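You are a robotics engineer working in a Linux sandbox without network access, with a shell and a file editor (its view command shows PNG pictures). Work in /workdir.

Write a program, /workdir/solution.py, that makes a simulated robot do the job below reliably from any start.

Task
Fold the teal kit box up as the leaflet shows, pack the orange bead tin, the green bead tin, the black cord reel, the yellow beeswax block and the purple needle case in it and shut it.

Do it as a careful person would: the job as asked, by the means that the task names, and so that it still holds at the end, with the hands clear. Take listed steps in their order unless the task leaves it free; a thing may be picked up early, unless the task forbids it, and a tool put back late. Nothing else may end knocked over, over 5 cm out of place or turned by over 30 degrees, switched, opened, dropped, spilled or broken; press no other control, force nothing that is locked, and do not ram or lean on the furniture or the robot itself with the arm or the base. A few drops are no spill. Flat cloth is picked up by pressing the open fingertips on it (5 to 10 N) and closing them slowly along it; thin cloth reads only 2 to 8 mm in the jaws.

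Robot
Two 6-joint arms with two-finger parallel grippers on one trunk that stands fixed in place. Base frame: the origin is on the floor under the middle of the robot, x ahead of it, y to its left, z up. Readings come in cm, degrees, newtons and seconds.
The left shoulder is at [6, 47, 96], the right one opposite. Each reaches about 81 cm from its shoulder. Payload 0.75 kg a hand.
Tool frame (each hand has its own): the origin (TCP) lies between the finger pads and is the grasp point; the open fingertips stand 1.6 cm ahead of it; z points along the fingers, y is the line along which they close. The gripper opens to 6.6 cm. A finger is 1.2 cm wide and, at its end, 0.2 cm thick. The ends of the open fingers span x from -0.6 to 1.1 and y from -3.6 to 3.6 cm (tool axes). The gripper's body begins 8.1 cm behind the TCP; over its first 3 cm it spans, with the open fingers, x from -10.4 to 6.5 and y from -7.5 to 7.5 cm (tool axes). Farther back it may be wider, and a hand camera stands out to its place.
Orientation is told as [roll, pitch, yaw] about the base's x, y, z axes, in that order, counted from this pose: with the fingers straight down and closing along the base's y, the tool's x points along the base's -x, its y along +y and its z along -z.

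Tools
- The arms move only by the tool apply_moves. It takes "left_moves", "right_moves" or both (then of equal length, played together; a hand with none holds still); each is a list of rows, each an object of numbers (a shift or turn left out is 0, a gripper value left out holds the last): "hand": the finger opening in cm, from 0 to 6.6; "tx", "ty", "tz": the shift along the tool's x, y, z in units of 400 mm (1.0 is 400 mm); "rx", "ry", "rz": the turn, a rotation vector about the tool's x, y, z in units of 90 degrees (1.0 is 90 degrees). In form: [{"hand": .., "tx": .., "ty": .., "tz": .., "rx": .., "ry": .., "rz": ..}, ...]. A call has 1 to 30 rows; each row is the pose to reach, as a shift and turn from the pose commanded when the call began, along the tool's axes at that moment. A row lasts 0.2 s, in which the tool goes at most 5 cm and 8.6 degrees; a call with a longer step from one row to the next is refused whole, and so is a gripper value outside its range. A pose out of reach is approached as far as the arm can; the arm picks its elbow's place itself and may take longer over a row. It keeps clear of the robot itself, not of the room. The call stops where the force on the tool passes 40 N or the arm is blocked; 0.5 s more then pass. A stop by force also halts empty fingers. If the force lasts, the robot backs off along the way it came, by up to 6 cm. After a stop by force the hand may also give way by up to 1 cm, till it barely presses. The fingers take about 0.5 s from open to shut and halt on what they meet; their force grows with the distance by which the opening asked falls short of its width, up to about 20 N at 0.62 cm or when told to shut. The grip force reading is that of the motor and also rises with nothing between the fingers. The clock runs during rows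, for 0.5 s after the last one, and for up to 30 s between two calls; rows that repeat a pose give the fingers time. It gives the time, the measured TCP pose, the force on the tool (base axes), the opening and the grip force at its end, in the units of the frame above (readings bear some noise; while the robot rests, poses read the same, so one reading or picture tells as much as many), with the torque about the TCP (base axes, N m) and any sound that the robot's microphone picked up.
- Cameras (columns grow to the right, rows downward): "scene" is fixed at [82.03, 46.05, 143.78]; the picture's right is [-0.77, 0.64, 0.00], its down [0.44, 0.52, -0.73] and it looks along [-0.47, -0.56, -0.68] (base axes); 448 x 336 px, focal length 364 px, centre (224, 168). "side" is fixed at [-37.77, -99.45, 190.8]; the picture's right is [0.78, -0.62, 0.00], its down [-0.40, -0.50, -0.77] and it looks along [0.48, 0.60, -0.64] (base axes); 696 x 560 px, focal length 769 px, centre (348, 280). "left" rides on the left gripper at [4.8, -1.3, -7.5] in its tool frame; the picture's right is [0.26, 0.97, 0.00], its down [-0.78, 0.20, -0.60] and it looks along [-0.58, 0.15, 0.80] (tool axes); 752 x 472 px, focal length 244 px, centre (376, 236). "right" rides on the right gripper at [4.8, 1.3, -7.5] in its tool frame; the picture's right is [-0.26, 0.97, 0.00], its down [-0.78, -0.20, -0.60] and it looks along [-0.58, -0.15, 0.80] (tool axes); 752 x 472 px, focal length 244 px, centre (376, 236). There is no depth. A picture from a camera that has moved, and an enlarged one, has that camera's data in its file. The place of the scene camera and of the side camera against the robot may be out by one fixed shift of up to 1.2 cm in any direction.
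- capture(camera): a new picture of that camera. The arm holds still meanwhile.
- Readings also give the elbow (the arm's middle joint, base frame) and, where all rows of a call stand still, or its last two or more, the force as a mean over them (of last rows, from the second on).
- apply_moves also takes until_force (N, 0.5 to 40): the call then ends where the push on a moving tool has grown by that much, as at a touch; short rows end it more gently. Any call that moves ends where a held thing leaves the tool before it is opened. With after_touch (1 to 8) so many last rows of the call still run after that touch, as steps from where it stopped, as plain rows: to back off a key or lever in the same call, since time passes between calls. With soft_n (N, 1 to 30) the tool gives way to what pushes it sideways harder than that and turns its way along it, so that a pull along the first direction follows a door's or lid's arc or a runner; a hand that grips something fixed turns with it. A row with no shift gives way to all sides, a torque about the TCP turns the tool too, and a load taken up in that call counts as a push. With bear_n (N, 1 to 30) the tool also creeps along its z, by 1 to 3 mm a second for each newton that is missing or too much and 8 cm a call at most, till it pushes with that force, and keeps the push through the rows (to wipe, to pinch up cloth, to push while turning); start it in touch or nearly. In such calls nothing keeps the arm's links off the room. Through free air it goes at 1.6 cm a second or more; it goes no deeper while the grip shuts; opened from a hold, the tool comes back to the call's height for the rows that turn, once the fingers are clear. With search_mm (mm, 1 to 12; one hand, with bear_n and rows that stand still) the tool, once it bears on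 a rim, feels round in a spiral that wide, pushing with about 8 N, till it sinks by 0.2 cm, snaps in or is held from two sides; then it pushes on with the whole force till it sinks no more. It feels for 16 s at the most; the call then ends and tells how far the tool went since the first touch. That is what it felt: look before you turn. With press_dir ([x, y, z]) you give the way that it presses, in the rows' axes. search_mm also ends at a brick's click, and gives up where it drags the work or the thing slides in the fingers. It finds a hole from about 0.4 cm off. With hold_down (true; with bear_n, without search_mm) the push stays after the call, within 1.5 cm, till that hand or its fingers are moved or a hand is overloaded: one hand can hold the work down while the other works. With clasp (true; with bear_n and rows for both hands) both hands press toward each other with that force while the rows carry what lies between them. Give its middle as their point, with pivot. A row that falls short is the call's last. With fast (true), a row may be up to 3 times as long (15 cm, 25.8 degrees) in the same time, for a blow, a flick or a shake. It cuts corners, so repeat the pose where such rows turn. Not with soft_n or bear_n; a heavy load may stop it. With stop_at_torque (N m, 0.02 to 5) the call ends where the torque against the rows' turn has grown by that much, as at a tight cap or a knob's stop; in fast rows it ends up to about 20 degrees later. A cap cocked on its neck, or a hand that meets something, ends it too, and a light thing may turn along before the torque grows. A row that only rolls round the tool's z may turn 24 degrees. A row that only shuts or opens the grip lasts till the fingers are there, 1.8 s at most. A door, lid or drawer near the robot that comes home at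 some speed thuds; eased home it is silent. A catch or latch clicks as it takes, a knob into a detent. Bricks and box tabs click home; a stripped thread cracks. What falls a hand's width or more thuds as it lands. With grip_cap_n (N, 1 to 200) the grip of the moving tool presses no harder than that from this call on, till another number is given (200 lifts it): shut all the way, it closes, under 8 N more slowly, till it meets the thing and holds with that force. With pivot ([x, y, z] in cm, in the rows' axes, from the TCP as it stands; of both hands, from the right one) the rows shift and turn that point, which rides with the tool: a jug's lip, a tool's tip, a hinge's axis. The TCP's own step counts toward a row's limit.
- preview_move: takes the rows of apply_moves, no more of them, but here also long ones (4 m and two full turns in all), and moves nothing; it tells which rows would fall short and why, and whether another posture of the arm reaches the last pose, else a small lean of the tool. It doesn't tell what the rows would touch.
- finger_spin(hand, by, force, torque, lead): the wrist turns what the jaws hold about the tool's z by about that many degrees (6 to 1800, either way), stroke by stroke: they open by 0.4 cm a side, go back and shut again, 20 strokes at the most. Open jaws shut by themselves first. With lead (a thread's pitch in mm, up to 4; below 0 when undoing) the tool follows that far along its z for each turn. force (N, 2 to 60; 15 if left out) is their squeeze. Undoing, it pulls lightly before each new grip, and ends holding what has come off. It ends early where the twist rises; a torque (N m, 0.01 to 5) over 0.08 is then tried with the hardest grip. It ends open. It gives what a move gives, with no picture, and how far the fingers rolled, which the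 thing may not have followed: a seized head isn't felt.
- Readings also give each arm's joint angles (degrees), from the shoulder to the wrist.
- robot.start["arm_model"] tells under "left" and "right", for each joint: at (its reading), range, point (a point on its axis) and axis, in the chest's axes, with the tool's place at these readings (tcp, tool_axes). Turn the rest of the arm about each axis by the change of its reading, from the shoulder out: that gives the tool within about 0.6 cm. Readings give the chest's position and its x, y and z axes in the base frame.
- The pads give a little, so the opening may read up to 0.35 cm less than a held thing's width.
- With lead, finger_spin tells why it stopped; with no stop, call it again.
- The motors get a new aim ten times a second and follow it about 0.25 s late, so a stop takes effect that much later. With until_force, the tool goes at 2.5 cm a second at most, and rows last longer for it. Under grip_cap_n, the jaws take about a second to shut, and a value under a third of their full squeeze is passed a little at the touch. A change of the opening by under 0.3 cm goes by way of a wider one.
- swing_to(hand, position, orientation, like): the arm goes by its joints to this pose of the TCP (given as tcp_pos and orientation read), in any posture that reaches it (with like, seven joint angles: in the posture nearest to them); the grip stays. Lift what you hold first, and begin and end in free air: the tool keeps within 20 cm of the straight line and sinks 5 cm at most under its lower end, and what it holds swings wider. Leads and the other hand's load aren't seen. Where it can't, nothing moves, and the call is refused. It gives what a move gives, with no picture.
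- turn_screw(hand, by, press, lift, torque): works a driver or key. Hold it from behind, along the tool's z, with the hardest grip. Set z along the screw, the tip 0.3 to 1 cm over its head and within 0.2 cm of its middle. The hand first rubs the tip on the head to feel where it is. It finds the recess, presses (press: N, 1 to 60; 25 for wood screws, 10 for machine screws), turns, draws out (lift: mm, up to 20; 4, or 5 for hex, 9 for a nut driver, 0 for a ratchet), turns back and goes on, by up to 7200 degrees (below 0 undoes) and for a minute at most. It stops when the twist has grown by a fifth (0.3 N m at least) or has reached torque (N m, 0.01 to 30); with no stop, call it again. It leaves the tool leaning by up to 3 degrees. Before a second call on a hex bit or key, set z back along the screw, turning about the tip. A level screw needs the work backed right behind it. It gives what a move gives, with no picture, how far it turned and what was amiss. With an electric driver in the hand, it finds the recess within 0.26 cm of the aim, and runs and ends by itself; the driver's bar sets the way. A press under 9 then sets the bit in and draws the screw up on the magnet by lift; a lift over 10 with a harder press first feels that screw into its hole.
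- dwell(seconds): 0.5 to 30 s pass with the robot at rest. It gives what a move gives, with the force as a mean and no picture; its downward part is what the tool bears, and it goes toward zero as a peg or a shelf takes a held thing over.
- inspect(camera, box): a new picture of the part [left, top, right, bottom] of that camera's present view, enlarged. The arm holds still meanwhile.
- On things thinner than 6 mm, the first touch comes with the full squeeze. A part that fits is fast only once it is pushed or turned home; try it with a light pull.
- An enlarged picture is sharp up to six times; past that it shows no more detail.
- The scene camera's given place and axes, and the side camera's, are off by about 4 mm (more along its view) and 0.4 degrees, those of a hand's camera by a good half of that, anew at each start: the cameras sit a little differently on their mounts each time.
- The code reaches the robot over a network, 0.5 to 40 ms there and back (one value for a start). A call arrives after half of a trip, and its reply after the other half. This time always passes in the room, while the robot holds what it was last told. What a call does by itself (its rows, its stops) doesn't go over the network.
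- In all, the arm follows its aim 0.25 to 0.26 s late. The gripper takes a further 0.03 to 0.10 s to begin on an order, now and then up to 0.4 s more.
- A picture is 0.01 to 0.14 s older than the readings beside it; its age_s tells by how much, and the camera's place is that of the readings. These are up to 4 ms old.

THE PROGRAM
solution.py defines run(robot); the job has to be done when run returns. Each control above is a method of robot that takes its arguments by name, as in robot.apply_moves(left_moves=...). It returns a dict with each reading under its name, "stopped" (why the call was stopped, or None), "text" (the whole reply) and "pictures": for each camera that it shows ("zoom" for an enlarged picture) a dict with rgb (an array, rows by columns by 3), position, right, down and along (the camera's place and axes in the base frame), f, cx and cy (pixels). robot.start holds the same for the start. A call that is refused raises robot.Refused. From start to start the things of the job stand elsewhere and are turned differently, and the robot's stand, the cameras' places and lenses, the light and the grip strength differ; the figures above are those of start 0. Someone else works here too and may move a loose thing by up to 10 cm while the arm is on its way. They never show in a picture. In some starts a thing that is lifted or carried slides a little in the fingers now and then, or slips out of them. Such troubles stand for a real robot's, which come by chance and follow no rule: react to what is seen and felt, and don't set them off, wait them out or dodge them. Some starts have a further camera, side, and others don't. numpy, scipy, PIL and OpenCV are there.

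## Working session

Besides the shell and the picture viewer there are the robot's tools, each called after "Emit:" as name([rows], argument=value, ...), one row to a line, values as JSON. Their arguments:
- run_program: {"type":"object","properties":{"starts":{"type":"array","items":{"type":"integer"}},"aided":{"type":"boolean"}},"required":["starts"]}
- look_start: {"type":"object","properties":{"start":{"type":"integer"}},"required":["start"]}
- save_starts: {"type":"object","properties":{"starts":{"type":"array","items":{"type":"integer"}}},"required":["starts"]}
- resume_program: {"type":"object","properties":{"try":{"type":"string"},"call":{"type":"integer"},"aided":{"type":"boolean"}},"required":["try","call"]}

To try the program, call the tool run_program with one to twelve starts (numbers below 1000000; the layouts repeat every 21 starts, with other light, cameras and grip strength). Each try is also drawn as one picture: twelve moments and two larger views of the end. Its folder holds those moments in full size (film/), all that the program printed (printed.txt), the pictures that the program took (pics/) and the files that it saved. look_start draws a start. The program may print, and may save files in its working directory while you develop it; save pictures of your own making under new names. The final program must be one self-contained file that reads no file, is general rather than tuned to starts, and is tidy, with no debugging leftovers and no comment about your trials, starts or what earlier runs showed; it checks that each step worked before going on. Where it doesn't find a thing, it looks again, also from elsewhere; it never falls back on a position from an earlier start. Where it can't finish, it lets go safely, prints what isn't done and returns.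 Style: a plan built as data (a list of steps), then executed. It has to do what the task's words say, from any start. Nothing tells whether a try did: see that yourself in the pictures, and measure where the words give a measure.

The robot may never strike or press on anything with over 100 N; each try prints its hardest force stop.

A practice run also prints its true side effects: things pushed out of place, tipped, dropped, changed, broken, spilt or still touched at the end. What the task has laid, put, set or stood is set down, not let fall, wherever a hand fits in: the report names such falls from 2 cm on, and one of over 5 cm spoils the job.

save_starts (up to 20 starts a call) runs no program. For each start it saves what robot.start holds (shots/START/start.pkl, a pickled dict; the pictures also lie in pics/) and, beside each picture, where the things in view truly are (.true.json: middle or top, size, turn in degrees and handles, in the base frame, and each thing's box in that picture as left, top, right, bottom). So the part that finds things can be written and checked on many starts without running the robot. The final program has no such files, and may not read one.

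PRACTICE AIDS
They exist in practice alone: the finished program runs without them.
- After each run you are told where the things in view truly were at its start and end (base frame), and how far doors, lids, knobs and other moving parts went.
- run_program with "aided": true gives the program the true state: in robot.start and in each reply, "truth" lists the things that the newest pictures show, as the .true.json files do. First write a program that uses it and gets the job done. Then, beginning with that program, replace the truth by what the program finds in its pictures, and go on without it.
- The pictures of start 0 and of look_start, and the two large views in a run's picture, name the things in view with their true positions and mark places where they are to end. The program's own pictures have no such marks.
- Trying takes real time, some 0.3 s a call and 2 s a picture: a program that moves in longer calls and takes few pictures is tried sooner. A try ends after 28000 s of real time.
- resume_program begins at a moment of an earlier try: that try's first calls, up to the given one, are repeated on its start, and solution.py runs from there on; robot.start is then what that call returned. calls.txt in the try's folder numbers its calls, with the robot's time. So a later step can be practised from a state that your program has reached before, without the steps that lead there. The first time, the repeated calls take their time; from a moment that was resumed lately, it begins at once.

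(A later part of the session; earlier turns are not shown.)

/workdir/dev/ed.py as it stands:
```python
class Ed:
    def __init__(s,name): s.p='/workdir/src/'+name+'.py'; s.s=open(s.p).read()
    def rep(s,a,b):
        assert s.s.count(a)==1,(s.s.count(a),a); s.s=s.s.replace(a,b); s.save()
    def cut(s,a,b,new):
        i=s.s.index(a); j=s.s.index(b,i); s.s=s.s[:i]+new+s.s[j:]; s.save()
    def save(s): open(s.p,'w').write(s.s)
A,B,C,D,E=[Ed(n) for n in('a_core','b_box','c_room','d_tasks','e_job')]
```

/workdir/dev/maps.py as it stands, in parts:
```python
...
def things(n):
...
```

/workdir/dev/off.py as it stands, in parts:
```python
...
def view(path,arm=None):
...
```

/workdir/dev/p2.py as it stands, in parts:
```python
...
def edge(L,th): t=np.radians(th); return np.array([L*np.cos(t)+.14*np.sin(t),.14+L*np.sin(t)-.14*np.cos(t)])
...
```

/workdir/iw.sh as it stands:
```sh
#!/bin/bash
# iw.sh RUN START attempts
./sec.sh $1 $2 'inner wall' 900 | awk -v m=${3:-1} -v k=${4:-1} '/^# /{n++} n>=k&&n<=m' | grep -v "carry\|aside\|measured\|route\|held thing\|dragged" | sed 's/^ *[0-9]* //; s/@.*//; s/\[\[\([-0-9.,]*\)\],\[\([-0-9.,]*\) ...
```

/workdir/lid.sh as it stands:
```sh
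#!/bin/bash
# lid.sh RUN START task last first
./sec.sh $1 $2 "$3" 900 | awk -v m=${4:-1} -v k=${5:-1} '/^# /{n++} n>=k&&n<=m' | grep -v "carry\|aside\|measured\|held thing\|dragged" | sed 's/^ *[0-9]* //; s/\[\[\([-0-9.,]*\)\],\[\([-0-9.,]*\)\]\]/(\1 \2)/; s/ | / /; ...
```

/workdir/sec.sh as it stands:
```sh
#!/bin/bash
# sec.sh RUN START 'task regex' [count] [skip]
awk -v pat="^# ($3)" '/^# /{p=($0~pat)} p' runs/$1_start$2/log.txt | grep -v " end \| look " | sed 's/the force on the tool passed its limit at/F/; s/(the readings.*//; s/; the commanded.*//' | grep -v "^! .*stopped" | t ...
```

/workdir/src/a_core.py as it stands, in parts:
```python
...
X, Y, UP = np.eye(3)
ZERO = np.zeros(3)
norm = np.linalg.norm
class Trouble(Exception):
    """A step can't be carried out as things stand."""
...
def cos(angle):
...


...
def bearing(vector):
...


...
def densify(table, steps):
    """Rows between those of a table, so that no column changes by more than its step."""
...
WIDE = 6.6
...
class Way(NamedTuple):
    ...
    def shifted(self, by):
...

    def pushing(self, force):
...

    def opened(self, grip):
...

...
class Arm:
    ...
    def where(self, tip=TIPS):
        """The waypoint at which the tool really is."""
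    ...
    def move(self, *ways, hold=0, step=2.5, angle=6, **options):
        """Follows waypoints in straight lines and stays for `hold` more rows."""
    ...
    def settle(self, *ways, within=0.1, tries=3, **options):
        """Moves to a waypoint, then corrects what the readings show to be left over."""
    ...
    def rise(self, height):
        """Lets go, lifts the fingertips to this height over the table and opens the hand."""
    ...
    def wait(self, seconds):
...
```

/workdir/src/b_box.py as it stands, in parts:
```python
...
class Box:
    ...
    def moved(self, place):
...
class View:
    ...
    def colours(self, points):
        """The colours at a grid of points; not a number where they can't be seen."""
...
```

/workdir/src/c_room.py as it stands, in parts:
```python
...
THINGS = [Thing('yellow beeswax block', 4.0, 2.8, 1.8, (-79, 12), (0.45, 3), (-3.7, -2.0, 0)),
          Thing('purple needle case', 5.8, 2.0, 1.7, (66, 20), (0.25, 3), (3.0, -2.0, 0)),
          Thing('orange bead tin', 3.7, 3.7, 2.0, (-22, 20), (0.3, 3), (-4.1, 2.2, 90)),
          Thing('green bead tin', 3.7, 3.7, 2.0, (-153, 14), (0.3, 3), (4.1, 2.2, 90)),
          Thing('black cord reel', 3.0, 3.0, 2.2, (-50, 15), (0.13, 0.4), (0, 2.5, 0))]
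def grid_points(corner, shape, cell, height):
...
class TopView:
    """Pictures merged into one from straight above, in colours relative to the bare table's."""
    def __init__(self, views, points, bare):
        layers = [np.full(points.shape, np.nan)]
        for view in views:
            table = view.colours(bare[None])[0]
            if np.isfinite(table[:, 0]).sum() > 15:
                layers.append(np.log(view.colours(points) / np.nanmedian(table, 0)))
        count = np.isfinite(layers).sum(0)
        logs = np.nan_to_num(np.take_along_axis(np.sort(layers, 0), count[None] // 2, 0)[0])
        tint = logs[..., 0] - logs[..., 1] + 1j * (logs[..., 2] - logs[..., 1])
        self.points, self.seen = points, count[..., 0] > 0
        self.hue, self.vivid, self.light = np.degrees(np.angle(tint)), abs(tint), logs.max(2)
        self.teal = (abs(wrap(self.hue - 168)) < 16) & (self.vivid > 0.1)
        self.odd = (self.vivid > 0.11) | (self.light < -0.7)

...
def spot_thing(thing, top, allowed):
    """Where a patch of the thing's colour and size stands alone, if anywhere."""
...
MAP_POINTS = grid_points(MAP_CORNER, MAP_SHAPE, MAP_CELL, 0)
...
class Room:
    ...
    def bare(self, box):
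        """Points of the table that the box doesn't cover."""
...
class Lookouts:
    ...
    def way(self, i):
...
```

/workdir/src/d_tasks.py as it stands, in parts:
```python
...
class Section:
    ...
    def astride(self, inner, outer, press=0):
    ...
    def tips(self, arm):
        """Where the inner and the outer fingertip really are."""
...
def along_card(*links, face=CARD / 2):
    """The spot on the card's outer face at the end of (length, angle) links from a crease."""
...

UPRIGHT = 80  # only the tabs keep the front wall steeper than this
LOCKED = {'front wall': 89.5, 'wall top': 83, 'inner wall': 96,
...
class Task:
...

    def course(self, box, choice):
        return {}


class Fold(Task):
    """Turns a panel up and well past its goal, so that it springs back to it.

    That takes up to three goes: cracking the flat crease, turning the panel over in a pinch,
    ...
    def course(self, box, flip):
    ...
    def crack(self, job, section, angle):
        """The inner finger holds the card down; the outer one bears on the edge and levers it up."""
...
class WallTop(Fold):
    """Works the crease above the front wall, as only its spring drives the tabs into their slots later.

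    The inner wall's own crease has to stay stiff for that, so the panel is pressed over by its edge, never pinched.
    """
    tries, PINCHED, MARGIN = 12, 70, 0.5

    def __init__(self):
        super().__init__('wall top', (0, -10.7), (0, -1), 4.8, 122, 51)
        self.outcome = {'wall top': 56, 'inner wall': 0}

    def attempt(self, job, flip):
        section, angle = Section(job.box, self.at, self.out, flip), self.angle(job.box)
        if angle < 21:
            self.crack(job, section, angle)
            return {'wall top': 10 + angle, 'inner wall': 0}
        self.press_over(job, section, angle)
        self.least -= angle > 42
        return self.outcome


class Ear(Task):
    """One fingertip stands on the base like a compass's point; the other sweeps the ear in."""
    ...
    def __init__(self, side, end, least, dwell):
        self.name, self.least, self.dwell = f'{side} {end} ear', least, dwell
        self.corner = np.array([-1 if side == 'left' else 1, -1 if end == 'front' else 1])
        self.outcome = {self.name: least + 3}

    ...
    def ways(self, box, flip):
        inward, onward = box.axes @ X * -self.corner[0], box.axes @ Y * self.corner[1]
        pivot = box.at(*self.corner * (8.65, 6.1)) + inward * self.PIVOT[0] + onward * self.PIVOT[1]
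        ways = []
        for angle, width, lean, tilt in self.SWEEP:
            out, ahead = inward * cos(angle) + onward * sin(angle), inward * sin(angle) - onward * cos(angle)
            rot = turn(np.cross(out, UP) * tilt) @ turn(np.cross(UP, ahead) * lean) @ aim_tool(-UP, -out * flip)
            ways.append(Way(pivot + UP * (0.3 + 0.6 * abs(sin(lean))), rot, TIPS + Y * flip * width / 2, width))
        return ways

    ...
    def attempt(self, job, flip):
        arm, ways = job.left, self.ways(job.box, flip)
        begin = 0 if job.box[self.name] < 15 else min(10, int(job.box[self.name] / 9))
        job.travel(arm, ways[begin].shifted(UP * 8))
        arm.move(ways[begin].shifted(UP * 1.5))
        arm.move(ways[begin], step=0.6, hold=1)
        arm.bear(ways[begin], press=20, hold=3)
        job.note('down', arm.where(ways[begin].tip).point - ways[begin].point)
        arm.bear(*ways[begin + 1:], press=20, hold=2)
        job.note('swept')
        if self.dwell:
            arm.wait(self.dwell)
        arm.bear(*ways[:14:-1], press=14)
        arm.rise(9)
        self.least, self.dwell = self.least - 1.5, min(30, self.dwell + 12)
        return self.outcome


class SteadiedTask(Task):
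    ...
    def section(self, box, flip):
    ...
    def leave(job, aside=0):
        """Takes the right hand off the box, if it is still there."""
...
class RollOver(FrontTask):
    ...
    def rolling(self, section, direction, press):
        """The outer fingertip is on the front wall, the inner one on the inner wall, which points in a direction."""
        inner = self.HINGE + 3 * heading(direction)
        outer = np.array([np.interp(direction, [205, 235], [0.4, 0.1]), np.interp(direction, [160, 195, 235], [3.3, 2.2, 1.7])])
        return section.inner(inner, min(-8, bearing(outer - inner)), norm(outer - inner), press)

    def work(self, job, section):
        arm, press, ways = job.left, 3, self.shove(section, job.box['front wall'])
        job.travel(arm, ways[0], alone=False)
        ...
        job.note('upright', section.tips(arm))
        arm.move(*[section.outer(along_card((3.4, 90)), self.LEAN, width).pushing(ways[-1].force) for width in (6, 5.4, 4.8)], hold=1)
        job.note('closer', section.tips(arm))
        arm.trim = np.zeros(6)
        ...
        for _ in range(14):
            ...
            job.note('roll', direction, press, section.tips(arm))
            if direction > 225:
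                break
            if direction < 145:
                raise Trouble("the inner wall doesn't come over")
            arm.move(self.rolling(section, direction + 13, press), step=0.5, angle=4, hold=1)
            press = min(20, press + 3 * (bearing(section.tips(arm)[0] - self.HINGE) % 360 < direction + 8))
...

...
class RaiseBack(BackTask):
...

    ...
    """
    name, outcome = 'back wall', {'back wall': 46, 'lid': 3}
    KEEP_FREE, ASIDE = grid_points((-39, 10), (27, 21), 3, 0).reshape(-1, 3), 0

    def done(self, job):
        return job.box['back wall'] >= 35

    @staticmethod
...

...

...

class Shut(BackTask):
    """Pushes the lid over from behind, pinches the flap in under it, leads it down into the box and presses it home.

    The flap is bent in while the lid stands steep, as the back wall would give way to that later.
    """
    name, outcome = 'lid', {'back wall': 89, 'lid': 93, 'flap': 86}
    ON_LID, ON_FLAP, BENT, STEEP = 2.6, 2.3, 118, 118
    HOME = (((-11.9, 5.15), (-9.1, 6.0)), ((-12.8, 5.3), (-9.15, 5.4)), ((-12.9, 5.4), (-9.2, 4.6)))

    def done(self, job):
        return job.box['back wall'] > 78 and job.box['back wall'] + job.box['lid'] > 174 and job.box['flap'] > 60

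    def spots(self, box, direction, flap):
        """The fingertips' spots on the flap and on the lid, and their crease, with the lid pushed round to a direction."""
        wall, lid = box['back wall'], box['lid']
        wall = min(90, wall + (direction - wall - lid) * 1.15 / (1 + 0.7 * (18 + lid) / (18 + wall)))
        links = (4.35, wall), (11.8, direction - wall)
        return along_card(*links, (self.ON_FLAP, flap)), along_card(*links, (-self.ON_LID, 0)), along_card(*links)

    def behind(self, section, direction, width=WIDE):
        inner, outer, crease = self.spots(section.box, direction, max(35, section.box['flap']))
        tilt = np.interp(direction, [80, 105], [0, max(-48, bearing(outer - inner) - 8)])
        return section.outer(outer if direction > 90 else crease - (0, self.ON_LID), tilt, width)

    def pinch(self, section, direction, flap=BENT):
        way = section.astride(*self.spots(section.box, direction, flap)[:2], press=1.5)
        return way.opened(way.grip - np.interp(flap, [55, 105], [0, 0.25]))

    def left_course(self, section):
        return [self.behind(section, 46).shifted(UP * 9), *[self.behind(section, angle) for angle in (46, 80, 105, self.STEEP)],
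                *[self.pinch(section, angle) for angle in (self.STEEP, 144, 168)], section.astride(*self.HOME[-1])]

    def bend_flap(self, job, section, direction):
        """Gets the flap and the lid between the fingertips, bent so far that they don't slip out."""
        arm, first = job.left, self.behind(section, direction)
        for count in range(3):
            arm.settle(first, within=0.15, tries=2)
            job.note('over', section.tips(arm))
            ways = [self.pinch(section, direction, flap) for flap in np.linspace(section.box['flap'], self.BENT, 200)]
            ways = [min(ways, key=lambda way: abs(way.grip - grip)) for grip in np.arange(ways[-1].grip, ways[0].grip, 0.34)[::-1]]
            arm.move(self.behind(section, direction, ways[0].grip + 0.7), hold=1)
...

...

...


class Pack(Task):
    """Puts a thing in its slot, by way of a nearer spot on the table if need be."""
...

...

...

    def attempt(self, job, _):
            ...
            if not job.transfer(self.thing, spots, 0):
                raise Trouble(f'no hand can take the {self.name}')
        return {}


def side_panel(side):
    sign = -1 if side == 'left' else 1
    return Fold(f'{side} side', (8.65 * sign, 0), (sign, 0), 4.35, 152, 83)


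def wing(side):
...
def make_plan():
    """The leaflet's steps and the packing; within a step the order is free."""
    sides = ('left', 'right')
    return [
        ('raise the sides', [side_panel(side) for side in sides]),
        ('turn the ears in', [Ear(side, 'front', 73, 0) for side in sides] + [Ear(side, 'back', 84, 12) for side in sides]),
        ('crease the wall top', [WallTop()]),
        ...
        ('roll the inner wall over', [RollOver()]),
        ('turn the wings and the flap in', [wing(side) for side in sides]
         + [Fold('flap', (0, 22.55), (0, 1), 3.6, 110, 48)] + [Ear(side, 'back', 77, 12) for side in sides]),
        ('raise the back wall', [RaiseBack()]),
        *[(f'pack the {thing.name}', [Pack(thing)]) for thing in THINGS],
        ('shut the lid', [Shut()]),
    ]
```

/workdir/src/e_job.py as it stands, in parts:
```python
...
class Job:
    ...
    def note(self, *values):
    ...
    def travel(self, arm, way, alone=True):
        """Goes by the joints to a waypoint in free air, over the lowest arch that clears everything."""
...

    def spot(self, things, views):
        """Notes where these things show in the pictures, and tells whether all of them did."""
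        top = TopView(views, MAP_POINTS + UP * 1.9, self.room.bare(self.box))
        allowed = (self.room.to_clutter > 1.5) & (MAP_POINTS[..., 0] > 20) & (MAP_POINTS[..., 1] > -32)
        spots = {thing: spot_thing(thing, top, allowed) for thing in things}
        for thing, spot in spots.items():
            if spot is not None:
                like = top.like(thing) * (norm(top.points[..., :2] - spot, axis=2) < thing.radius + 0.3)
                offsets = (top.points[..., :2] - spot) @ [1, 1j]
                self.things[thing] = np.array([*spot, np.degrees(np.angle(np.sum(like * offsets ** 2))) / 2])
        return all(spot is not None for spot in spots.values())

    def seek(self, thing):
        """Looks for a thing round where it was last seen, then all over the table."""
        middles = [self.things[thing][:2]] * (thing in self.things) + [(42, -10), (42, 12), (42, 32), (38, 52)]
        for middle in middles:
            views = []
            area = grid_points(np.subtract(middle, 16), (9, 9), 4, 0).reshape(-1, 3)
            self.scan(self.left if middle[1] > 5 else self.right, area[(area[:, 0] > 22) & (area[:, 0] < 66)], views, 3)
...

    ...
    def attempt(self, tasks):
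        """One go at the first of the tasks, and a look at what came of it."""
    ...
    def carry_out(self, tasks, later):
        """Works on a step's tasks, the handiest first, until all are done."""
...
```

```bash
cd /workdir && for s in 1 2 3 6 7 9; do ./lid.sh 090 $s 'back wall' 1 | grep -v "route\|hold\|^#\|est"; done; for s in 0 1 3 4 6 7 9; do ./sec.sh 090 $s '.* back ear' 50 | grep "swept\|down\|tru" | sed 's/^ *[0-9]* //; s/@.*//; s/= tru.* \(LB[0-9]*\).* \(RB[-0-9]*\)/\1 \2/' | tr '\n' ';'; echo; done; sed -n 1,75p src/b_box.py
```

```text
grip (17.0,1.7 17.2,1.6) w0.1 g29 F2/20 BW0 LID0 FL58 @36.8,6.1,-40
raised (-3.9,17.2 -3.8,17.3) w0.1 g29 F1/19 BW0 LID12 FL36 @36.9,6.2,-41 t2
= tru BW41 FL51 LS89 LF90 LB87 LW99 RS89 RF90 RB86 RW98 @37.0,6.2,-41
grip (17.3,1.4 17.4,1.3) w0.1 g33 F-0/19 BW-0 LID1 FL58 @34.9,14.9,-8
raised (-4.0,17.0 -3.9,17.2) w0.1 g33 F1/17 BW-0 LID14 FL33 @35.1,15.2,-9 t4
= tru BW42 LID2 FL48 LS89 LF90 LB85 LW99 RS89 RF90 RB88 RW95 @35.2,15.4,-9
grip (17.1,1.6 17.3,1.5) w0.2 g20 F2/20 BW-0 LID1 FL58 @35.6,6.2,-40
raised (-4.1,17.1 -4.0,17.3) w0.2 g20 F-0/18 BW-0 LID12 FL36 @35.7,6.4,-40 t2
= tru BW41 FL52 LS89 LF90 LB86 LW100 RS89 RF90 RB86 RW98 @35.8,6.2,-40
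grip (17.0,1.8 17.1,1.7) w0.1 g33 F2/19 BW0 LID1 FL57 @35.9,15.9,-1
raised (-4.2,17.1 -4.1,17.2) w0.1 g33 F0/20 BW0 LID13 FL36 @36.0,16.0,-1 t1
= tru BW41 FL51 LS89 LF90 LB86 LW98 RS89 RF90 RB86 RW98 @36.0,16.1,-1
heard click, click
grip (17.1,1.7 17.3,1.6) w0.1 g25 F4/21 BW0 LID-0 FL57 @42.3,9.2,-20
raised (-4.0,17.4 -3.9,17.6) w0.1 g25 F0/18 BW0 LID11 FL40 @42.3,8.8,-20 t1
= tru BW38 FL54 LS89 LF90 LB85 LW99 RS89 RF90 RB86 RW98 @42.1,8.5,-21
grip (17.0,1.8 17.2,1.7) w0.1 g33 F3/18 BW-0 LID0 FL58 @38.4,6.2,-39
raised (-4.0,17.2 -3.9,17.3) w0.1 g32 F0/17 BW-0 LID12 FL37 @38.5,6.4,-39 t1
= tru BW41 FL52 LS89 LF90 LB85 LW99 RS89 RF90 RB87 RW98 @38.6,6.5,-39
down [-0.32,0.13,-0.29] w6.40 g0 F17/-1 | LB-12 ;swept w0.59 g1 F34/1 | LB145 ;LB86 RB-10 ;down [-0.12,0.33,-0.11] w6.40 g0 F16/0 | RB-10 ;swept w0.91 g6 F32/-1 | RB144 ;LB86 RB85 ;
down [-0.29,0.31,-0.0] w6.48 g0 F15/-1 | LB-8 ;swept w0.66 g2 F28/0 | LB147 ;LB87 RB-7 ;down [-0.17,0.2,-0.03] w6.48 g0 F14/-1 | RB-7 ;swept w0.59 g2 F26/0 | RB145 ;LB87 RB86 ;
down [-0.34,0.19,-0.14] w6.42 g0 F17/0 | LB-10 ;swept w0.64 g1 F26/0 | LB145 ;LB86 RB-6 ;down [-0.3,0.37,-0.11] w6.42 g0 F15/0 | RB-6 ;swept w0.64 g2 F24/-0 | RB146 ;LB86 RB87 ;
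down [-0.2,0.12,-0.27] w6.50 g0 F18/-1 | LB-7 ;swept w0.59 g3 F27/-0 | LB140 ;LB83 RB-7 ;down [-0.09,0.13,-0.12] w6.48 g0 F19/-0 | RB-7 ;swept w0.67 g1 F28/-0 | RB145 ;LB83 RB85 ;
down [-0.38,0.14,-0.09] w6.53 g0 F18/-0 | LB-10 ;swept w0.70 g2 F25/0 | LB146 ;LB86 RB-7 ;down [-0.65,0.19,-0.28] w6.50 g0 F16/0 | RB-7 ;swept w0.65 g2 F26/-0 | RB144 ;LB86 RB86 ;down [-0.31,0.37,-0.25] w6.60 g0 F16/0 | LB70 ;swept w0.70 g0 F30/-1 | LB131 ;LB86 RB70 RW99 ;down [-0.3,0.08,-0.11] w6.60 g2 F17/0 | RB70 ;swept w0.65 g4 F30/0 | RB137 ;LB86 RB86 RW99 ;
down [-0.12,-0.05,-0.01] w6.59 g0 F18/-0 | LB-8 ;swept w0.86 g5 F29/-0 | LB143 ;LB85 RB-8 ;down [-0.11,0.04,-0.11] w6.59 g1 F17/0 | RB-8 ;swept w0.77 g6 F31/0 | RB145 ;LB84 RB86 ;
down [-0.3,0.49,-0.21] w6.45 g0 F16/-0 | LB-7 ;swept w0.69 g2 F26/0 | LB140 ;LB83 RB-5 ;down [-0.37,0.2,-0.06] w6.51 g0 F18/1 | RB-5 ;swept w0.54 g1 F26/0 | RB148 ;LB82 RB87 ;down [-0.4,0.2,-0.04] w6.45 g0 F16/0 | LB82 ;swept w0.66 g3 F25/0 | LB140 ;LB84 RB87 ;

# ---------------------------------------------------------------- the box model

def rectangle(half, near, far):
    return [(-half, near), (half, near), (half, far), (-half, far)]


def blank_panels():
    """name: (parent, a point of the crease, the direction away from it, outlines) in the flat blank."""
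    tabs = [[(s * 3.05, -15.5), (s * 3.25, -15.8), (s * 6.45, -15.8), (s * 6.6, -15.5)] for s in (1, -1)]
    panels = {
        'base': (None, (0, 0), (0, 1), [rectangle(8.65, -6.4, 6.4)]),
        'front wall': ('base', (0, -6.4), (0, -1), [rectangle(8.8, -10.7, -6.4)]),
        'wall top': ('front wall', (0, -10.7), (0, -1), [rectangle(8.43, -11.35, -10.7)]),
        'inner wall': ('wall top', (0, -11.35), (0, -1),
                       [[(-8.15, -15.5), (8.15, -15.5), (8.42, -11.35), (-8.42, -11.35)]] + tabs),
        'back wall': ('base', (0, 6.4), (0, 1), [rectangle(8.75, 6.4, 10.75)]),
        'lid': ('back wall', (0, 10.75), (0, 1), [rectangle(8.2, 10.75, 22.55)]),
        'flap': ('lid', (0, 22.55), (0, 1), [[(-7.8, 22.55), (7.8, 22.55), (6.6, 26.15), (-6.6, 26.15)]]),
    }
    for name, s in (('left', -1), ('right', 1)):
        for part, parent, point, away, outline in (
                ('side', 'base', (8.65, 0), (1, 0), [(8.65, -6.1), (13, -6.1), (13, 6.15), (8.65, 6.15)]),
                ('front ear', name + ' side', (10.8, -6.1), (0, -1),
                 [(8.95, -6.1), (8.95, -11.65), (11.85, -11.65), (12.85, -9.7), (12.85, -6.1)]),
                ('back ear', name + ' side', (10.8, 6.15), (0, 1),
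                 [(8.95, 6.15), (8.95, 11.2), (11.8, 11.2), (12.85, 9.25), (12.85, 6.15)]),
                ('wing', 'lid', (8.2, 18), (1, 0),
                 [(8.2, 11.45), (9.4, 11.9), (10.3, 12.95), (11.75, 15.35), (11.75, 20.65), (8.2, 21.95)])):
            mirror = np.array([s, 1])
            panels[f'{name} {part}'] = (parent, mirror * point, mirror * away, [mirror * outline])
    return panels


PANELS = blank_panels()
NAMES = list(PANELS)
SLOT = {name: i + 2 for i, name in enumerate(NAMES) if i}  # a state is x, y, yaw and the creases' angles
STATE = len(NAMES) + 2


def blank_shapes():
    """Points along the card's edges, points on its faces, and the planes that bound each piece.

    A plane is its normal, its offset and whether it is teal, as the faces and the creases are.
    """
    edges, faces, planes, owners = [], [], [], []
    for i, (name, (_, _, _, outlines)) in enumerate(PANELS.items()):
        creases = [(point, away) for other, (parent, point, away, _) in PANELS.items() if parent and name in (other, parent)]
        for outline in outlines:
            corners = np.array(outline, float)
            bounds = [(0, 0, 1, CARD, 1), (0, 0, -1, 0, 1)]
            for a, b in zip(corners, np.roll(corners, -1, 0)):
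                length = norm(b - a)
                along = (b - a) / length
                out = np.array([along[1], -along[0]])
                out *= np.sign(out @ (a - corners.mean(0)))
                bounds.append((*out, 0, out @ a, any(norm((np.array([a, b]) - point) @ away) < 0.01 for point, away in creases)))
                if length > 1:
                    edges += [(i, *(a + along * t), z, *along, 0) for z in (0, CARD)
                              for t in np.linspace(0.3, length - 0.3, int(length / 0.55))]
            grid = np.mgrid[-12.6:13:1.4, -15.1:26:1.4].reshape(2, -1).T
            inside = np.all([grid @ bound[:2] < bound[3] for bound in bounds[2:]], 0)
            faces += [(i, *point, CARD / 2) for point in grid[inside]]
            planes.append(bounds + bounds[-1:] * (8 - len(bounds)))
            owners.append(i)
    return np.array(edges), np.array(faces), np.array(planes), np.array(owners)


def carried_by():
    """Entry [i, j] tells whether panel i turns with crease j."""
    table = np.eye(len(NAMES), dtype=bool)
    for i, name in enumerate(NAMES[1:], 1):
        table[i] |= table[NAMES.index(PANELS[name][0])]
    return table
```

```bash
cd /workdir && ./iw.sh 090 4 2 | cut -c1-150 | head -48; ./iw.sh 090 0 1 | cut -c1-150| head -16; for s in 1 2 3 5 6 7 9; do ./iw.sh 090 $s 1 | grep "upright\|closer" | cut -c1-150; done
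```

```text
# inner wall call 337 t=631
hold [-0.0,-0.1,-0.1] 23.6 w3.5 g1 F24/2 FW32 WT63 IW0 
upright (-3.9,8.7 0.1,3.5) LS78 LF103 RS75 RF105 w6.5 g2 F-4/25 FW90 WT56 IW0 
closer (-3.2,8.2 -0.3,4.3) w4.8 g3 F0/24 FW95 WT55 IW0 
roll 146.6 LS78 LF105 RS76 RF105 3 (-3.6,6.8 -0.0,4.3) w4.3 g0 F6/24 FW92 WT55 IW0 
roll 147.3 LS78 LF107 RS77 RF107 6 (-3.6,6.8 -0.1,4.3) w4.3 g0 F20/23 FW93 WT55 IW0 
roll 147.3 LS78 LF105 RS77 RF106 9 (-3.5,6.7 -0.0,4.2) w4.2 g0 F25/24 FW92 WT55 IW0 
roll 147.3 LS78 LF105 RS77 RF105 12 (-3.5,6.7 -0.0,4.2) w4.2 g0 F29/24 FW92 WT55 IW0 
roll 147.3 LS78 LF105 RS77 RF105 15 (-3.5,6.7 -0.0,4.2) w4.2 g0 F32/24 FW92 WT55 IW0 
roll 147.6 LS78 LF106 RS77 RF106 18 (-3.5,6.7 -0.0,4.2) w4.2 g0 F36/25 FW93 WT55 IW0 
STOP stopped in row 2 (left hand): F 40 N 
= est FW55 WT25 IW5 LS67 LF92 LB83 RS66 RF91 RB85 
= tru FW52 WT66 IW1 LS66 LF77 LB83 RS66 RF75 RB85 
# inner wall call 362 t=666
hold [-0.1,-0.3,-0.1] 22.9 w3.5 g0 F23/1 FW52 WT66 IW1 
upright (-3.9,8.7 0.1,3.5) LS66 LF101 RS67 RF102 w6.5 g0 F-4/24 FW84 WT57 IW1 
closer (-3.4,8.2 -0.5,4.3) w4.8 g3 F0/23 FW93 WT54 IW-0 
roll 150.5 LS66 LF103 RS73 RF103 3 (-3.5,6.4 0.1,3.9) w4.4 g0 F2/23 FW85 WT64 IW1 
roll 169.1 LS66 LF101 RS82 RF100 3 (-3.0,5.2 0.7,2.8) w4.4 g2 F5/24 FW76 WT86 IW4 
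roll 179.3 LS66 LF109 RS85 RF108 3 (-3.5,4.7 0.4,2.6) w4.5 g3 F10/22 FW82 WT85 IW7 
roll 183.2 LS66 LF112 RS86 RF111 6 (-3.8,4.5 0.2,2.5) w4.5 g3 F11/21 FW85 WT84 IW8 
roll 184.9 LS66 LF112 RS87 RF112 9 (-3.8,4.4 0.0,2.5) w4.3 g6 F17/21 FW85 WT84 IW10 
roll 187.3 LS66 LF114 RS88 RF114 12 (-3.9,4.3 0.0,2.4) w4.3 g6 F20/21 FW87 WT84 IW11 
roll 189.3 LS66 LF115 RS89 RF115 15 (-3.9,4.1 -0.0,2.3) w4.3 g7 F21/21 FW88 WT84 IW12 
roll 191.5 LS66 LF117 RS91 RF118 18 (-4.0,4.0 -0.0,2.2) w4.3 g7 F23/20 FW89 WT85 IW13 
roll 193.0 LS66 LF118 RS92 RF118 20 (-4.0,3.9 -0.0,2.2) w4.4 g8 F26/22 FW90 WT85 IW14 
roll 193.6 LS66 LF117 RS92 RF118 20 (-4.0,3.8 -0.1,2.2) w4.2 g16 F30/22 FW89 WT85 IW15 
roll 193.8 LS66 LF117 RS92 RF117 20 (-4.0,3.8 -0.0,2.2) w4.2 g15 F32/21 FW89 WT84 IW16 
roll 194.2 LS66 LF116 RS92 RF117 20 (-4.0,3.8 -0.0,2.2) w4.2 g15 F32/22 FW89 WT84 IW16 
roll 194.3 LS66 LF116 RS92 RF116 20 (-4.0,3.8 -0.0,2.2) w4.2 g14 F33/22 FW89 WT84 IW17 
roll 194.5 LS66 LF116 RS92 RF116 20 (-4.0,3.8 -0.0,2.2) w4.2 g14 F34/22 FW89 WT84 IW17 
STOP stopped in row 4 (left hand): F 40 N 
= est FW55 WT49 IW59 LS84 LF102 LB82 RS82 RF58 RB86 
= tru FW52 WT67 IW41 LS83 LF82 LB82 RS82 RF81 RB85 
# inner wall call 305 t=551
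hold [-0.0,-0.3,-0.4] 23.7 w3.5 g0 F24/2 FW30 WT66 IW-1 
upright (-3.5,8.5 0.5,3.3) LS76 LF108 RS79 RF108 w6.6 g0 F-6/25 FW93 WT59 IW-1 
closer (-2.7,7.9 0.3,4.1) w4.9 g3 F-1/26 FW94 WT59 IW-1 
roll 164.0 LS76 LF109 RS82 RF109 3 (-2.9,5.4 0.7,2.9) w4.4 g0 F-2/22 FW92 WT69 IW3 
roll 193.7 LS76 LF104 RS90 RF105 3 (-3.0,4.1 0.8,1.9) w4.4 g0 F1/21 FW91 WT89 IW6 
roll 219.7 LS76 LF90 RS92 RF93 3 (-2.2,3.2 1.2,1.8) w3.7 g1 F4/27 FW90 WT98 IW15 
roll 254.3 LS76 LF90 RS91 RF90 3 (-1.1,2.3 1.3,1.7) w2.5 g2 F3/26 FW89 WT98 IW44 
narrow (-1.2,1.1 1.3,0.9) LS90 LF90 RS91 RF90 w2.6 g5 F9/27 FW90 WT98 IW53 
squeeze (-0.9,0.9 1.3,0.9) w2.3 g20 F7/26 FW90 WT98 IW58 
lift (-0.5,1.6 1.3,0.9) w2.0 g17 F6/25 FW88 WT96 IW62 
rock (-0.8,0.9 1.4,0.9) w2.2 g20 F11/26 FW88 WT96 IW62 
lift (-0.5,1.6 1.3,0.9) w1.9 g17 F7/25 FW88 WT96 IW63 
rock (-0.7,1.0 1.4,1.0) w2.1 g20 F9/25 FW88 WT95 IW63 
lift (-0.4,1.6 1.4,0.9) w1.9 g17 F8/24 FW88 WT94 IW64 
rock (-0.6,1.0 1.4,1.0) w2.1 g19 F9/24 FW88 WT94 IW65 
upright (-3.9,8.3 0.1,3.1) LS76 LF99 RS78 RF98 w6.6 g0 F-8/24 FW90 WT44 IW1 
closer (-3.1,7.7 -0.1,3.8) w4.9 g2 F-1/22 FW94 WT43 IW1 
upright (-3.8,8.4 0.1,3.2) LS79 LF105 RS73 RF109 w6.5 g1 F-8/24 FW93 WT54 IW0 
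closer (-3.0,7.9 -0.0,4.1) w4.8 g3 F-1/23 FW95 WT54 IW0 
upright (-3.9,8.4 0.1,3.3) LS75 LF105 RS77 RF104 w6.6 g0 F-8/26 FW92 WT54 IW-0 
closer (-3.0,7.9 -0.0,4.0) w4.9 g2 F2/25 FW94 WT53 IW-0 
upright (-3.8,8.3 0.1,3.1) LS80 LF108 RS76 RF110 w6.5 g0 F-9/23 FW93 WT57 IW1 
closer (-3.0,7.7 0.0,3.8) w4.9 g3 F-0/23 FW94 WT56 IW1 
upright (-3.8,8.6 0.2,3.4) LS80 LF104 RS75 RF107 w6.6 g0 F-6/24 FW92 WT55 IW1 
closer (-3.2,8.0 -0.2,4.2) w4.8 g4 F-2/26 FW97 WT54 IW1 
upright (-3.9,8.7 0.1,3.6) LS80 LF106 RS80 RF106 w6.5 g0 F7/23 FW92 WT60 IW0 
closer (-2.8,7.2 0.1,3.4) w4.8 g0 F7/21 FW93 WT60 IW0 
upright (-4.0,8.5 -0.0,3.3) LS76 LF105 RS77 RF103 w6.6 g0 F-8/25 FW91 WT54 IW0 
closer (-3.2,7.8 -0.2,4.0) w4.8 g2 F-1/24 FW94 WT54 IW0 
```

```bash
cd /workdir && cp -r src dev/src_090 && PYTHONPATH=dev python3 - <<'E'
from ed import *
D.cut('class Shut(BackTask):','class Pack(Task):','''class Shut(BackTask):
    """Pushes the lid over from behind, pinches the flap in under it, leads it down into the box and presses it home.

    The flap is bent in by its edge while the lid stands steep, as the back wall would give way to anything else.
    A pinch is the flap's angle, how far from their crease the flap and the lid are touched,
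    and how far the inner finger reaches past the flap's edge.
    """
    name, outcome, tries = 'lid', {'back wall': 89, 'lid': 93, 'flap': 86}, 5
    STEEP, PUSH, FIRST, HOLDING = 100, 2, (3.6, 2.7, 0.9), (122, 2.3, 2.6, 0)
    BENDING = ((90, 3.6, 2.9, 1.1), (114, 3.6, 3.0, 1.2), (120, 3.6, 3.0, 0), HOLDING)
    HOME = (((-11.9, 5.15), (-9.1, 6.0)), ((-12.8, 5.3), (-9.15, 5.4)), ((-12.9, 5.4), (-9.2, 4.6)))

    def done(self, job):
        return job.box['back wall'] > 78 and job.box['back wall'] + job.box['lid'] > 174 and job.box['flap'] > 45

    @staticmethod
    def links(box, direction):
        """The back wall and the lid when the lid is pushed round to a direction."""
        wall, lid = box['back wall'], box['lid']
        wall = min(90, wall + (direction - wall - lid) * 1.15 / (1 + 0.7 * (18 + lid) / (18 + wall)))
        return (4.35, wall), (11.8, direction - wall)

    def pinch(self, section, direction, pinch=HOLDING):
        (flap, on_flap, on_lid, past), links = pinch, self.links(section.box, direction)
        outer = along_card(*links, (-on_lid, 0))
        line = outer - along_card(*links, (on_flap, flap))
        lean = np.degrees(np.arcsin(past / norm(line)))
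        return section.outer(outer, bearing(line) + lean, norm(line) * cos(lean) - 0.087 * past, self.PUSH)

    def behind(self, section, direction):
        """The outer fingertip is behind the lid, and the flap between the open fingers."""
        links = self.links(section.box, direction)
        spot = along_card(*links, (-2.6, 0)) if direction > 90 else along_card(*links) - (0, 2.6)
        return section.outer(spot, np.interp(direction, [70, self.STEEP, self.STEEP + 40], [0, -44, -4]), WIDE)

    def left_course(self, section):
        return [self.behind(section, 42).shifted(UP * 9), *[self.behind(section, angle) for angle in (42, 70, self.STEEP)],
                *[self.pinch(section, self.STEEP, pinch) for pinch in self.BENDING[1::2]],
                *[self.pinch(section, angle) for angle in (144, 168)], section.astride(*self.HOME[-1])]

    def bend_flap(self, job, section, direction):
        """Gets the flap and the lid between the fingertips, bent so far that they don't slip out."""
        arm, first = job.left, (np.clip(section.box['flap'] - 4, 35, 85), *self.FIRST)
        ways = [self.pinch(section, direction, pinch) for pinch in densify([first, *self.BENDING], (4, 0.17, 0.2, 0.17))]
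        narrowest = ways[-1].grip - 0.15
        grips = narrowest + np.round((np.minimum.accumulate([way.grip for way in ways]) - narrowest - 0.05) / 0.32) * 0.32
        ways = [way.opened(grip) for way, grip in zip(ways, grips)]
        arm.settle(ways[0].opened(None).shifted(-0.3 * ways[0].rot[:, 1] * section.flip * 0), within=0.15, tries=2)
        job.note('over', section.tips(arm))
        for part in np.array_split(np.arange(len(ways)), 6):
            arm.settle(*[ways[i] for i in part], within=0.25, tries=1)
            job.note('bend', section.tips(arm))

    def lead(self, job, section, first, last):
        arm = job.left
        arm.settle(*[self.pinch(section, angle).opened(None) for angle in np.linspace(first, last, 7)], within=0.25, tries=1)
        job.note('lead', last, section.tips(arm))
        if arm.squeeze < 0.8 or norm(arm.where(arm.way.tip).point - arm.way.point) > 1:
            raise Trouble("the lid doesn't follow the fingers")

    def work(self, job, section):
        arm, first = job.left, job.box['back wall'] + job.box['lid']
        steep = max(self.STEEP, first + 12)
        start = self.behind(section, first).shifted(section.out * np.interp(first, [70, 95], [1.4, 0.6]))
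        job.travel(arm, start.shifted(-10 * start.rot[:, 2]), alone=False)
        arm.move(start)
        arm.settle(*[self.behind(section, angle) for angle in np.linspace(first, steep, 16)], within=0.15, tries=2)
        job.note('over', section.tips(arm))
        self.bend_flap(job, section, steep)
        self.lead(job, section, steep, 126)
        self.lead(job, section, 126, 144)
        self.leave(job, 18)
        self.lead(job, section, 144, 158)
        self.lead(job, section, 158, 168)
        for spots in self.HOME:
            arm.settle(section.astride(*spots, press=4), within=0.25, tries=1)
            job.note('home', section.tips(arm))
        arm.move(arm.way.shifted(-UP * 0.4).pushing(-UP * 11), hold=2)
        arm.wait(8)
        job.note('pressed', section.tips(arm))
        arm.move(arm.way.shifted(UP * 1.5).pushing(ZERO), hold=1)
        arm.rise(18)


''')
D.rep('''        ways = [way.opened(grip) for way, grip in zip(ways, grips)]
        arm.settle(ways[0].opened(None).shifted(-0.3 * ways[0].rot[:, 1] * section.flip * 0), within=0.15, tries=2)
        job.note('over', section.tips(arm))
        for part in np.array_split(np.arange(len(ways)), 6):
            arm.settle(*[ways[i] for i in part], within=0.25, tries=1)
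''','''        for part in np.array_split(np.arange(len(ways)), 6):
            arm.settle(*[ways[i].opened(grips[i]) for i in part], within=0.25, tries=1)
''')
# review hook
D.rep('''    def course(self, box, choice):
        return {}

''','''    def course(self, box, choice):
        return {}

    def review(self, job):
        """Follows up the look after an attempt."""

''')
D.rep('''    name, outcome = 'back wall', {'back wall': 46, 'lid': 3}
    KEEP_FREE, ASIDE = grid_points((-39, 10), (27, 21), 3, 0).reshape(-1, 3), 0

    def done(self, job):
        return job.box['back wall'] >= 35
''','''    name, outcome, least = 'back wall', {'back wall': 42, 'lid': 2}, 30
    KEEP_FREE, ASIDE = grid_points((-39, 10), (27, 21), 3, 0).reshape(-1, 3), 0

    def done(self, job):
        return job.box['back wall'] >= self.least

    def review(self, job):
        """If only the lid has come up, an ear lies over the crease."""
        self.least -= 4
        if job.box['back wall'] < 15 < job.box['lid']:
            job.carry_out([Ear(side, 'back', min(86, job.box[f'{side} back ear'] + 4), 30) for side in SIDES], [self])
''')
D.rep('''                raise Trouble(f'no hand can take the {self.name}')
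        return {}

''','''                raise Trouble(f'no hand can take the {self.name}')
        return {}

    def review(self, job):
        if self.thing not in job.spot(THINGS, job.views):
            job.seek(self.thing)

''')
D.rep('''    sides = ('left', 'right')
    return [
        ('raise the sides', [side_panel(side) for side in sides]),
        ('turn the ears in', [Ear(side, 'front', 73, 0) for side in sides] + [Ear(side, 'back', 84, 12) for side in sides]),''','''    return [
        ('raise the sides', [side_panel(side) for side in SIDES]),
        ('turn the ears in', [Ear(side, 'front', 73, 0) for side in SIDES] + [Ear(side, 'back', 85, 15) for side in SIDES]),''')
D.rep('''[wing(side) for side in sides]
         + [Fold('flap', (0, 22.55), (0, 1), 3.6, 110, 48)] + [Ear(side, 'back', 77, 12) for side in sides]),''','''[wing(side) for side in SIDES]
         + [Fold('flap', (0, 22.55), (0, 1), 3.6, 110, 48)] + [Ear(side, 'back', 82, 20) for side in SIDES]),''')
D.rep('''        *[(f'pack the {thing.name}', [Pack(thing)]) for thing in THINGS],
''','''        ('pack the five things', [Pack(thing) for thing in THINGS]),
''')
D.rep('''UPRIGHT = 80 ''','''SIDES = ('left', 'right')
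UPRIGHT = 80 ''')
# ear retry shift
D.rep('''        self.name, self.least, self.dwell = f'{side} {end} ear', least, dwell
''','''        self.name, self.least, self.dwell, self.closer = f'{side} {end} ear', least, dwell, 0
''')
D.rep('''inward * self.PIVOT[0] + onward''','''inward * (self.PIVOT[0] - self.closer) + onward''')
D.rep('''        arm, ways = job.left, self.ways(job.box, flip)
        begin = 0 if job.box[self.name] < 15 else min(10, int(job.box[self.name] / 9))
''','''        arm, angle = job.left, job.box[self.name]
        self.closer = min(0.7, 0.12 * (self.least + 3 - angle)) if angle > self.least - 7 else 0
        ways, begin = self.ways(job.box, flip), 0 if angle < 15 else min(10, int(angle / 9))
''')
# wall top
D.rep('''    tries, PINCHED, MARGIN = 12, 70, 0.5
''','''    tries, PINCHED, MARGIN, pressed = 14, 70, 0.5, False
''')
D.rep('''        if angle < 21:
            self.crack(job, section, angle)
            return {'wall top': 10 + angle, 'inner wall': 0}
''','''        self.pressed = angle > (33 if self.pressed else 22)
        if not self.pressed:
            self.crack(job, section, angle)
            return {'wall top': 10 + angle, 'inner wall': 0}
''')
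# roll over
D.rep('''        arm.move(*[section.outer(along_card((3.4, 90)), self.LEAN, width).pushing(ways[-1].force) for width in (6, 5.4, 4.8)], hold=1)
''','''        arm.settle(*[section.outer(along_card((height, 89)), self.LEAN, width).pushing(-section.out * 2.5 - UP * 1.5)
                     for height, width in ((3.2, 6), (3.0, 5.4), (3.0, 4.9))], within=0.35, tries=2)
''')
D.rep('''[160, 195, 235], [3.3, 2.2, 1.7])''','''[160, 195, 235], [3.1, 2.2, 1.7])''')
D.rep('''            if direction > 225:
                break
            if direction < 145:
                raise Trouble("the inner wall doesn't come over")
''','''            if direction > 231:
                break
            if direction < 145 or press > np.interp(direction, [160, 210], [7, 24]):
                raise Trouble("the inner wall doesn't come over")
''')
C.rep('''            if np.isfinite(table[:, 0]).sum() > 15:
                layers.append(np.log(view.colours(points) / np.nanmedian(table, 0)))''','''            table = table[table[:, 0] > 0.78 * table[:, 1]]  # neither out of view nor behind the box
            if len(table) > 15:
                layers.append(np.log(view.colours(points) / np.median(table, 0)))''')
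E.cut('    def spot(self, things, views):','    def seek(self, thing):','''    def spot(self, things, views):
        """Tells which of these things show in the pictures, and notes where if they have moved."""
        top = TopView(views, MAP_POINTS + UP * 1.9, self.room.bare(self.box))
        allowed = (self.room.to_clutter > 1.5) & (MAP_POINTS[..., 0] > 20) & (MAP_POINTS[..., 1] > -32)
        found = []
        for thing in things:
            near = norm(MAP_POINTS[..., :2] - self.things.get(thing, ZERO)[:2], axis=2) < 2.2
            if spot_thing(thing, top, near) is not None:
                found.append(thing)
            elif (spot := spot_thing(thing, top, allowed)) is not None:
                self.place_at(thing, spot, top)
                found.append(thing)
        return found

    def place_at(self, thing, spot, top):
        pass

''')
E
grep -n "self.spot(\|def seek" -A1 src/e_job.py; grep -n "def colours" -A16 src/b_box.py
```

```text
196:        self.spot(THINGS, self.views)
197-        for thing in THINGS:
--
219:    def seek(self, thing):
220-        """Looks for a thing round where it was last seen, then all over the table."""
--
226:            if views and self.spot([thing], views):
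227-                return
--
476:                in_view = self.spot([thing], [view])
477-                if not in_view:
--
523:        if isinstance(task, Pack) and not self.spot([task.thing], self.views):
524-            self.seek(task.thing)
184:    def colours(self, points):
185-        """The colours at a grid of points; not a number where they can't be seen."""
186-        pixels, depth = self.project(points)
187-        seen = (self.sample(self.clear, pixels) > 0.99) & (depth > 5)
188-        return np.where(seen[..., None], self.sample(self.rgb, pixels) + 8, np.nan)
189-
190-    def match(self, box, radius, chosen=slice(None)):
191-        """Looks for the card's visible edges within a distance of where the model has them."""
192-        index = np.arange(len(EDGES))[chosen]
193-        points = box.points(EDGES[index])
194-        pixels, depth = self.project(points)
195-        along = self.project(points + 0.1 * np.einsum('nij,nj->ni', box.rots[EDGE_PANEL[index]], EDGES[index, 4:]))[0] - pixels
196-        length = norm(along, axis=1) + 1e-9
197-        across = along[:, ::-1] * [1, -1] / length[:, None]
198-        keep = (depth > 4) & (length * depth > 0.035 * self.f) & (self.sample(self.clear, pixels[None])[0] > 0.99)
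199-        index, pixels, depth, across = index[keep], pixels[keep], depth[keep], across[keep]
200-        faces = box.shows_face(self.eye, self.rays(np.concatenate([pixels - 0.7 * across, pixels + 0.7 * across])))
```

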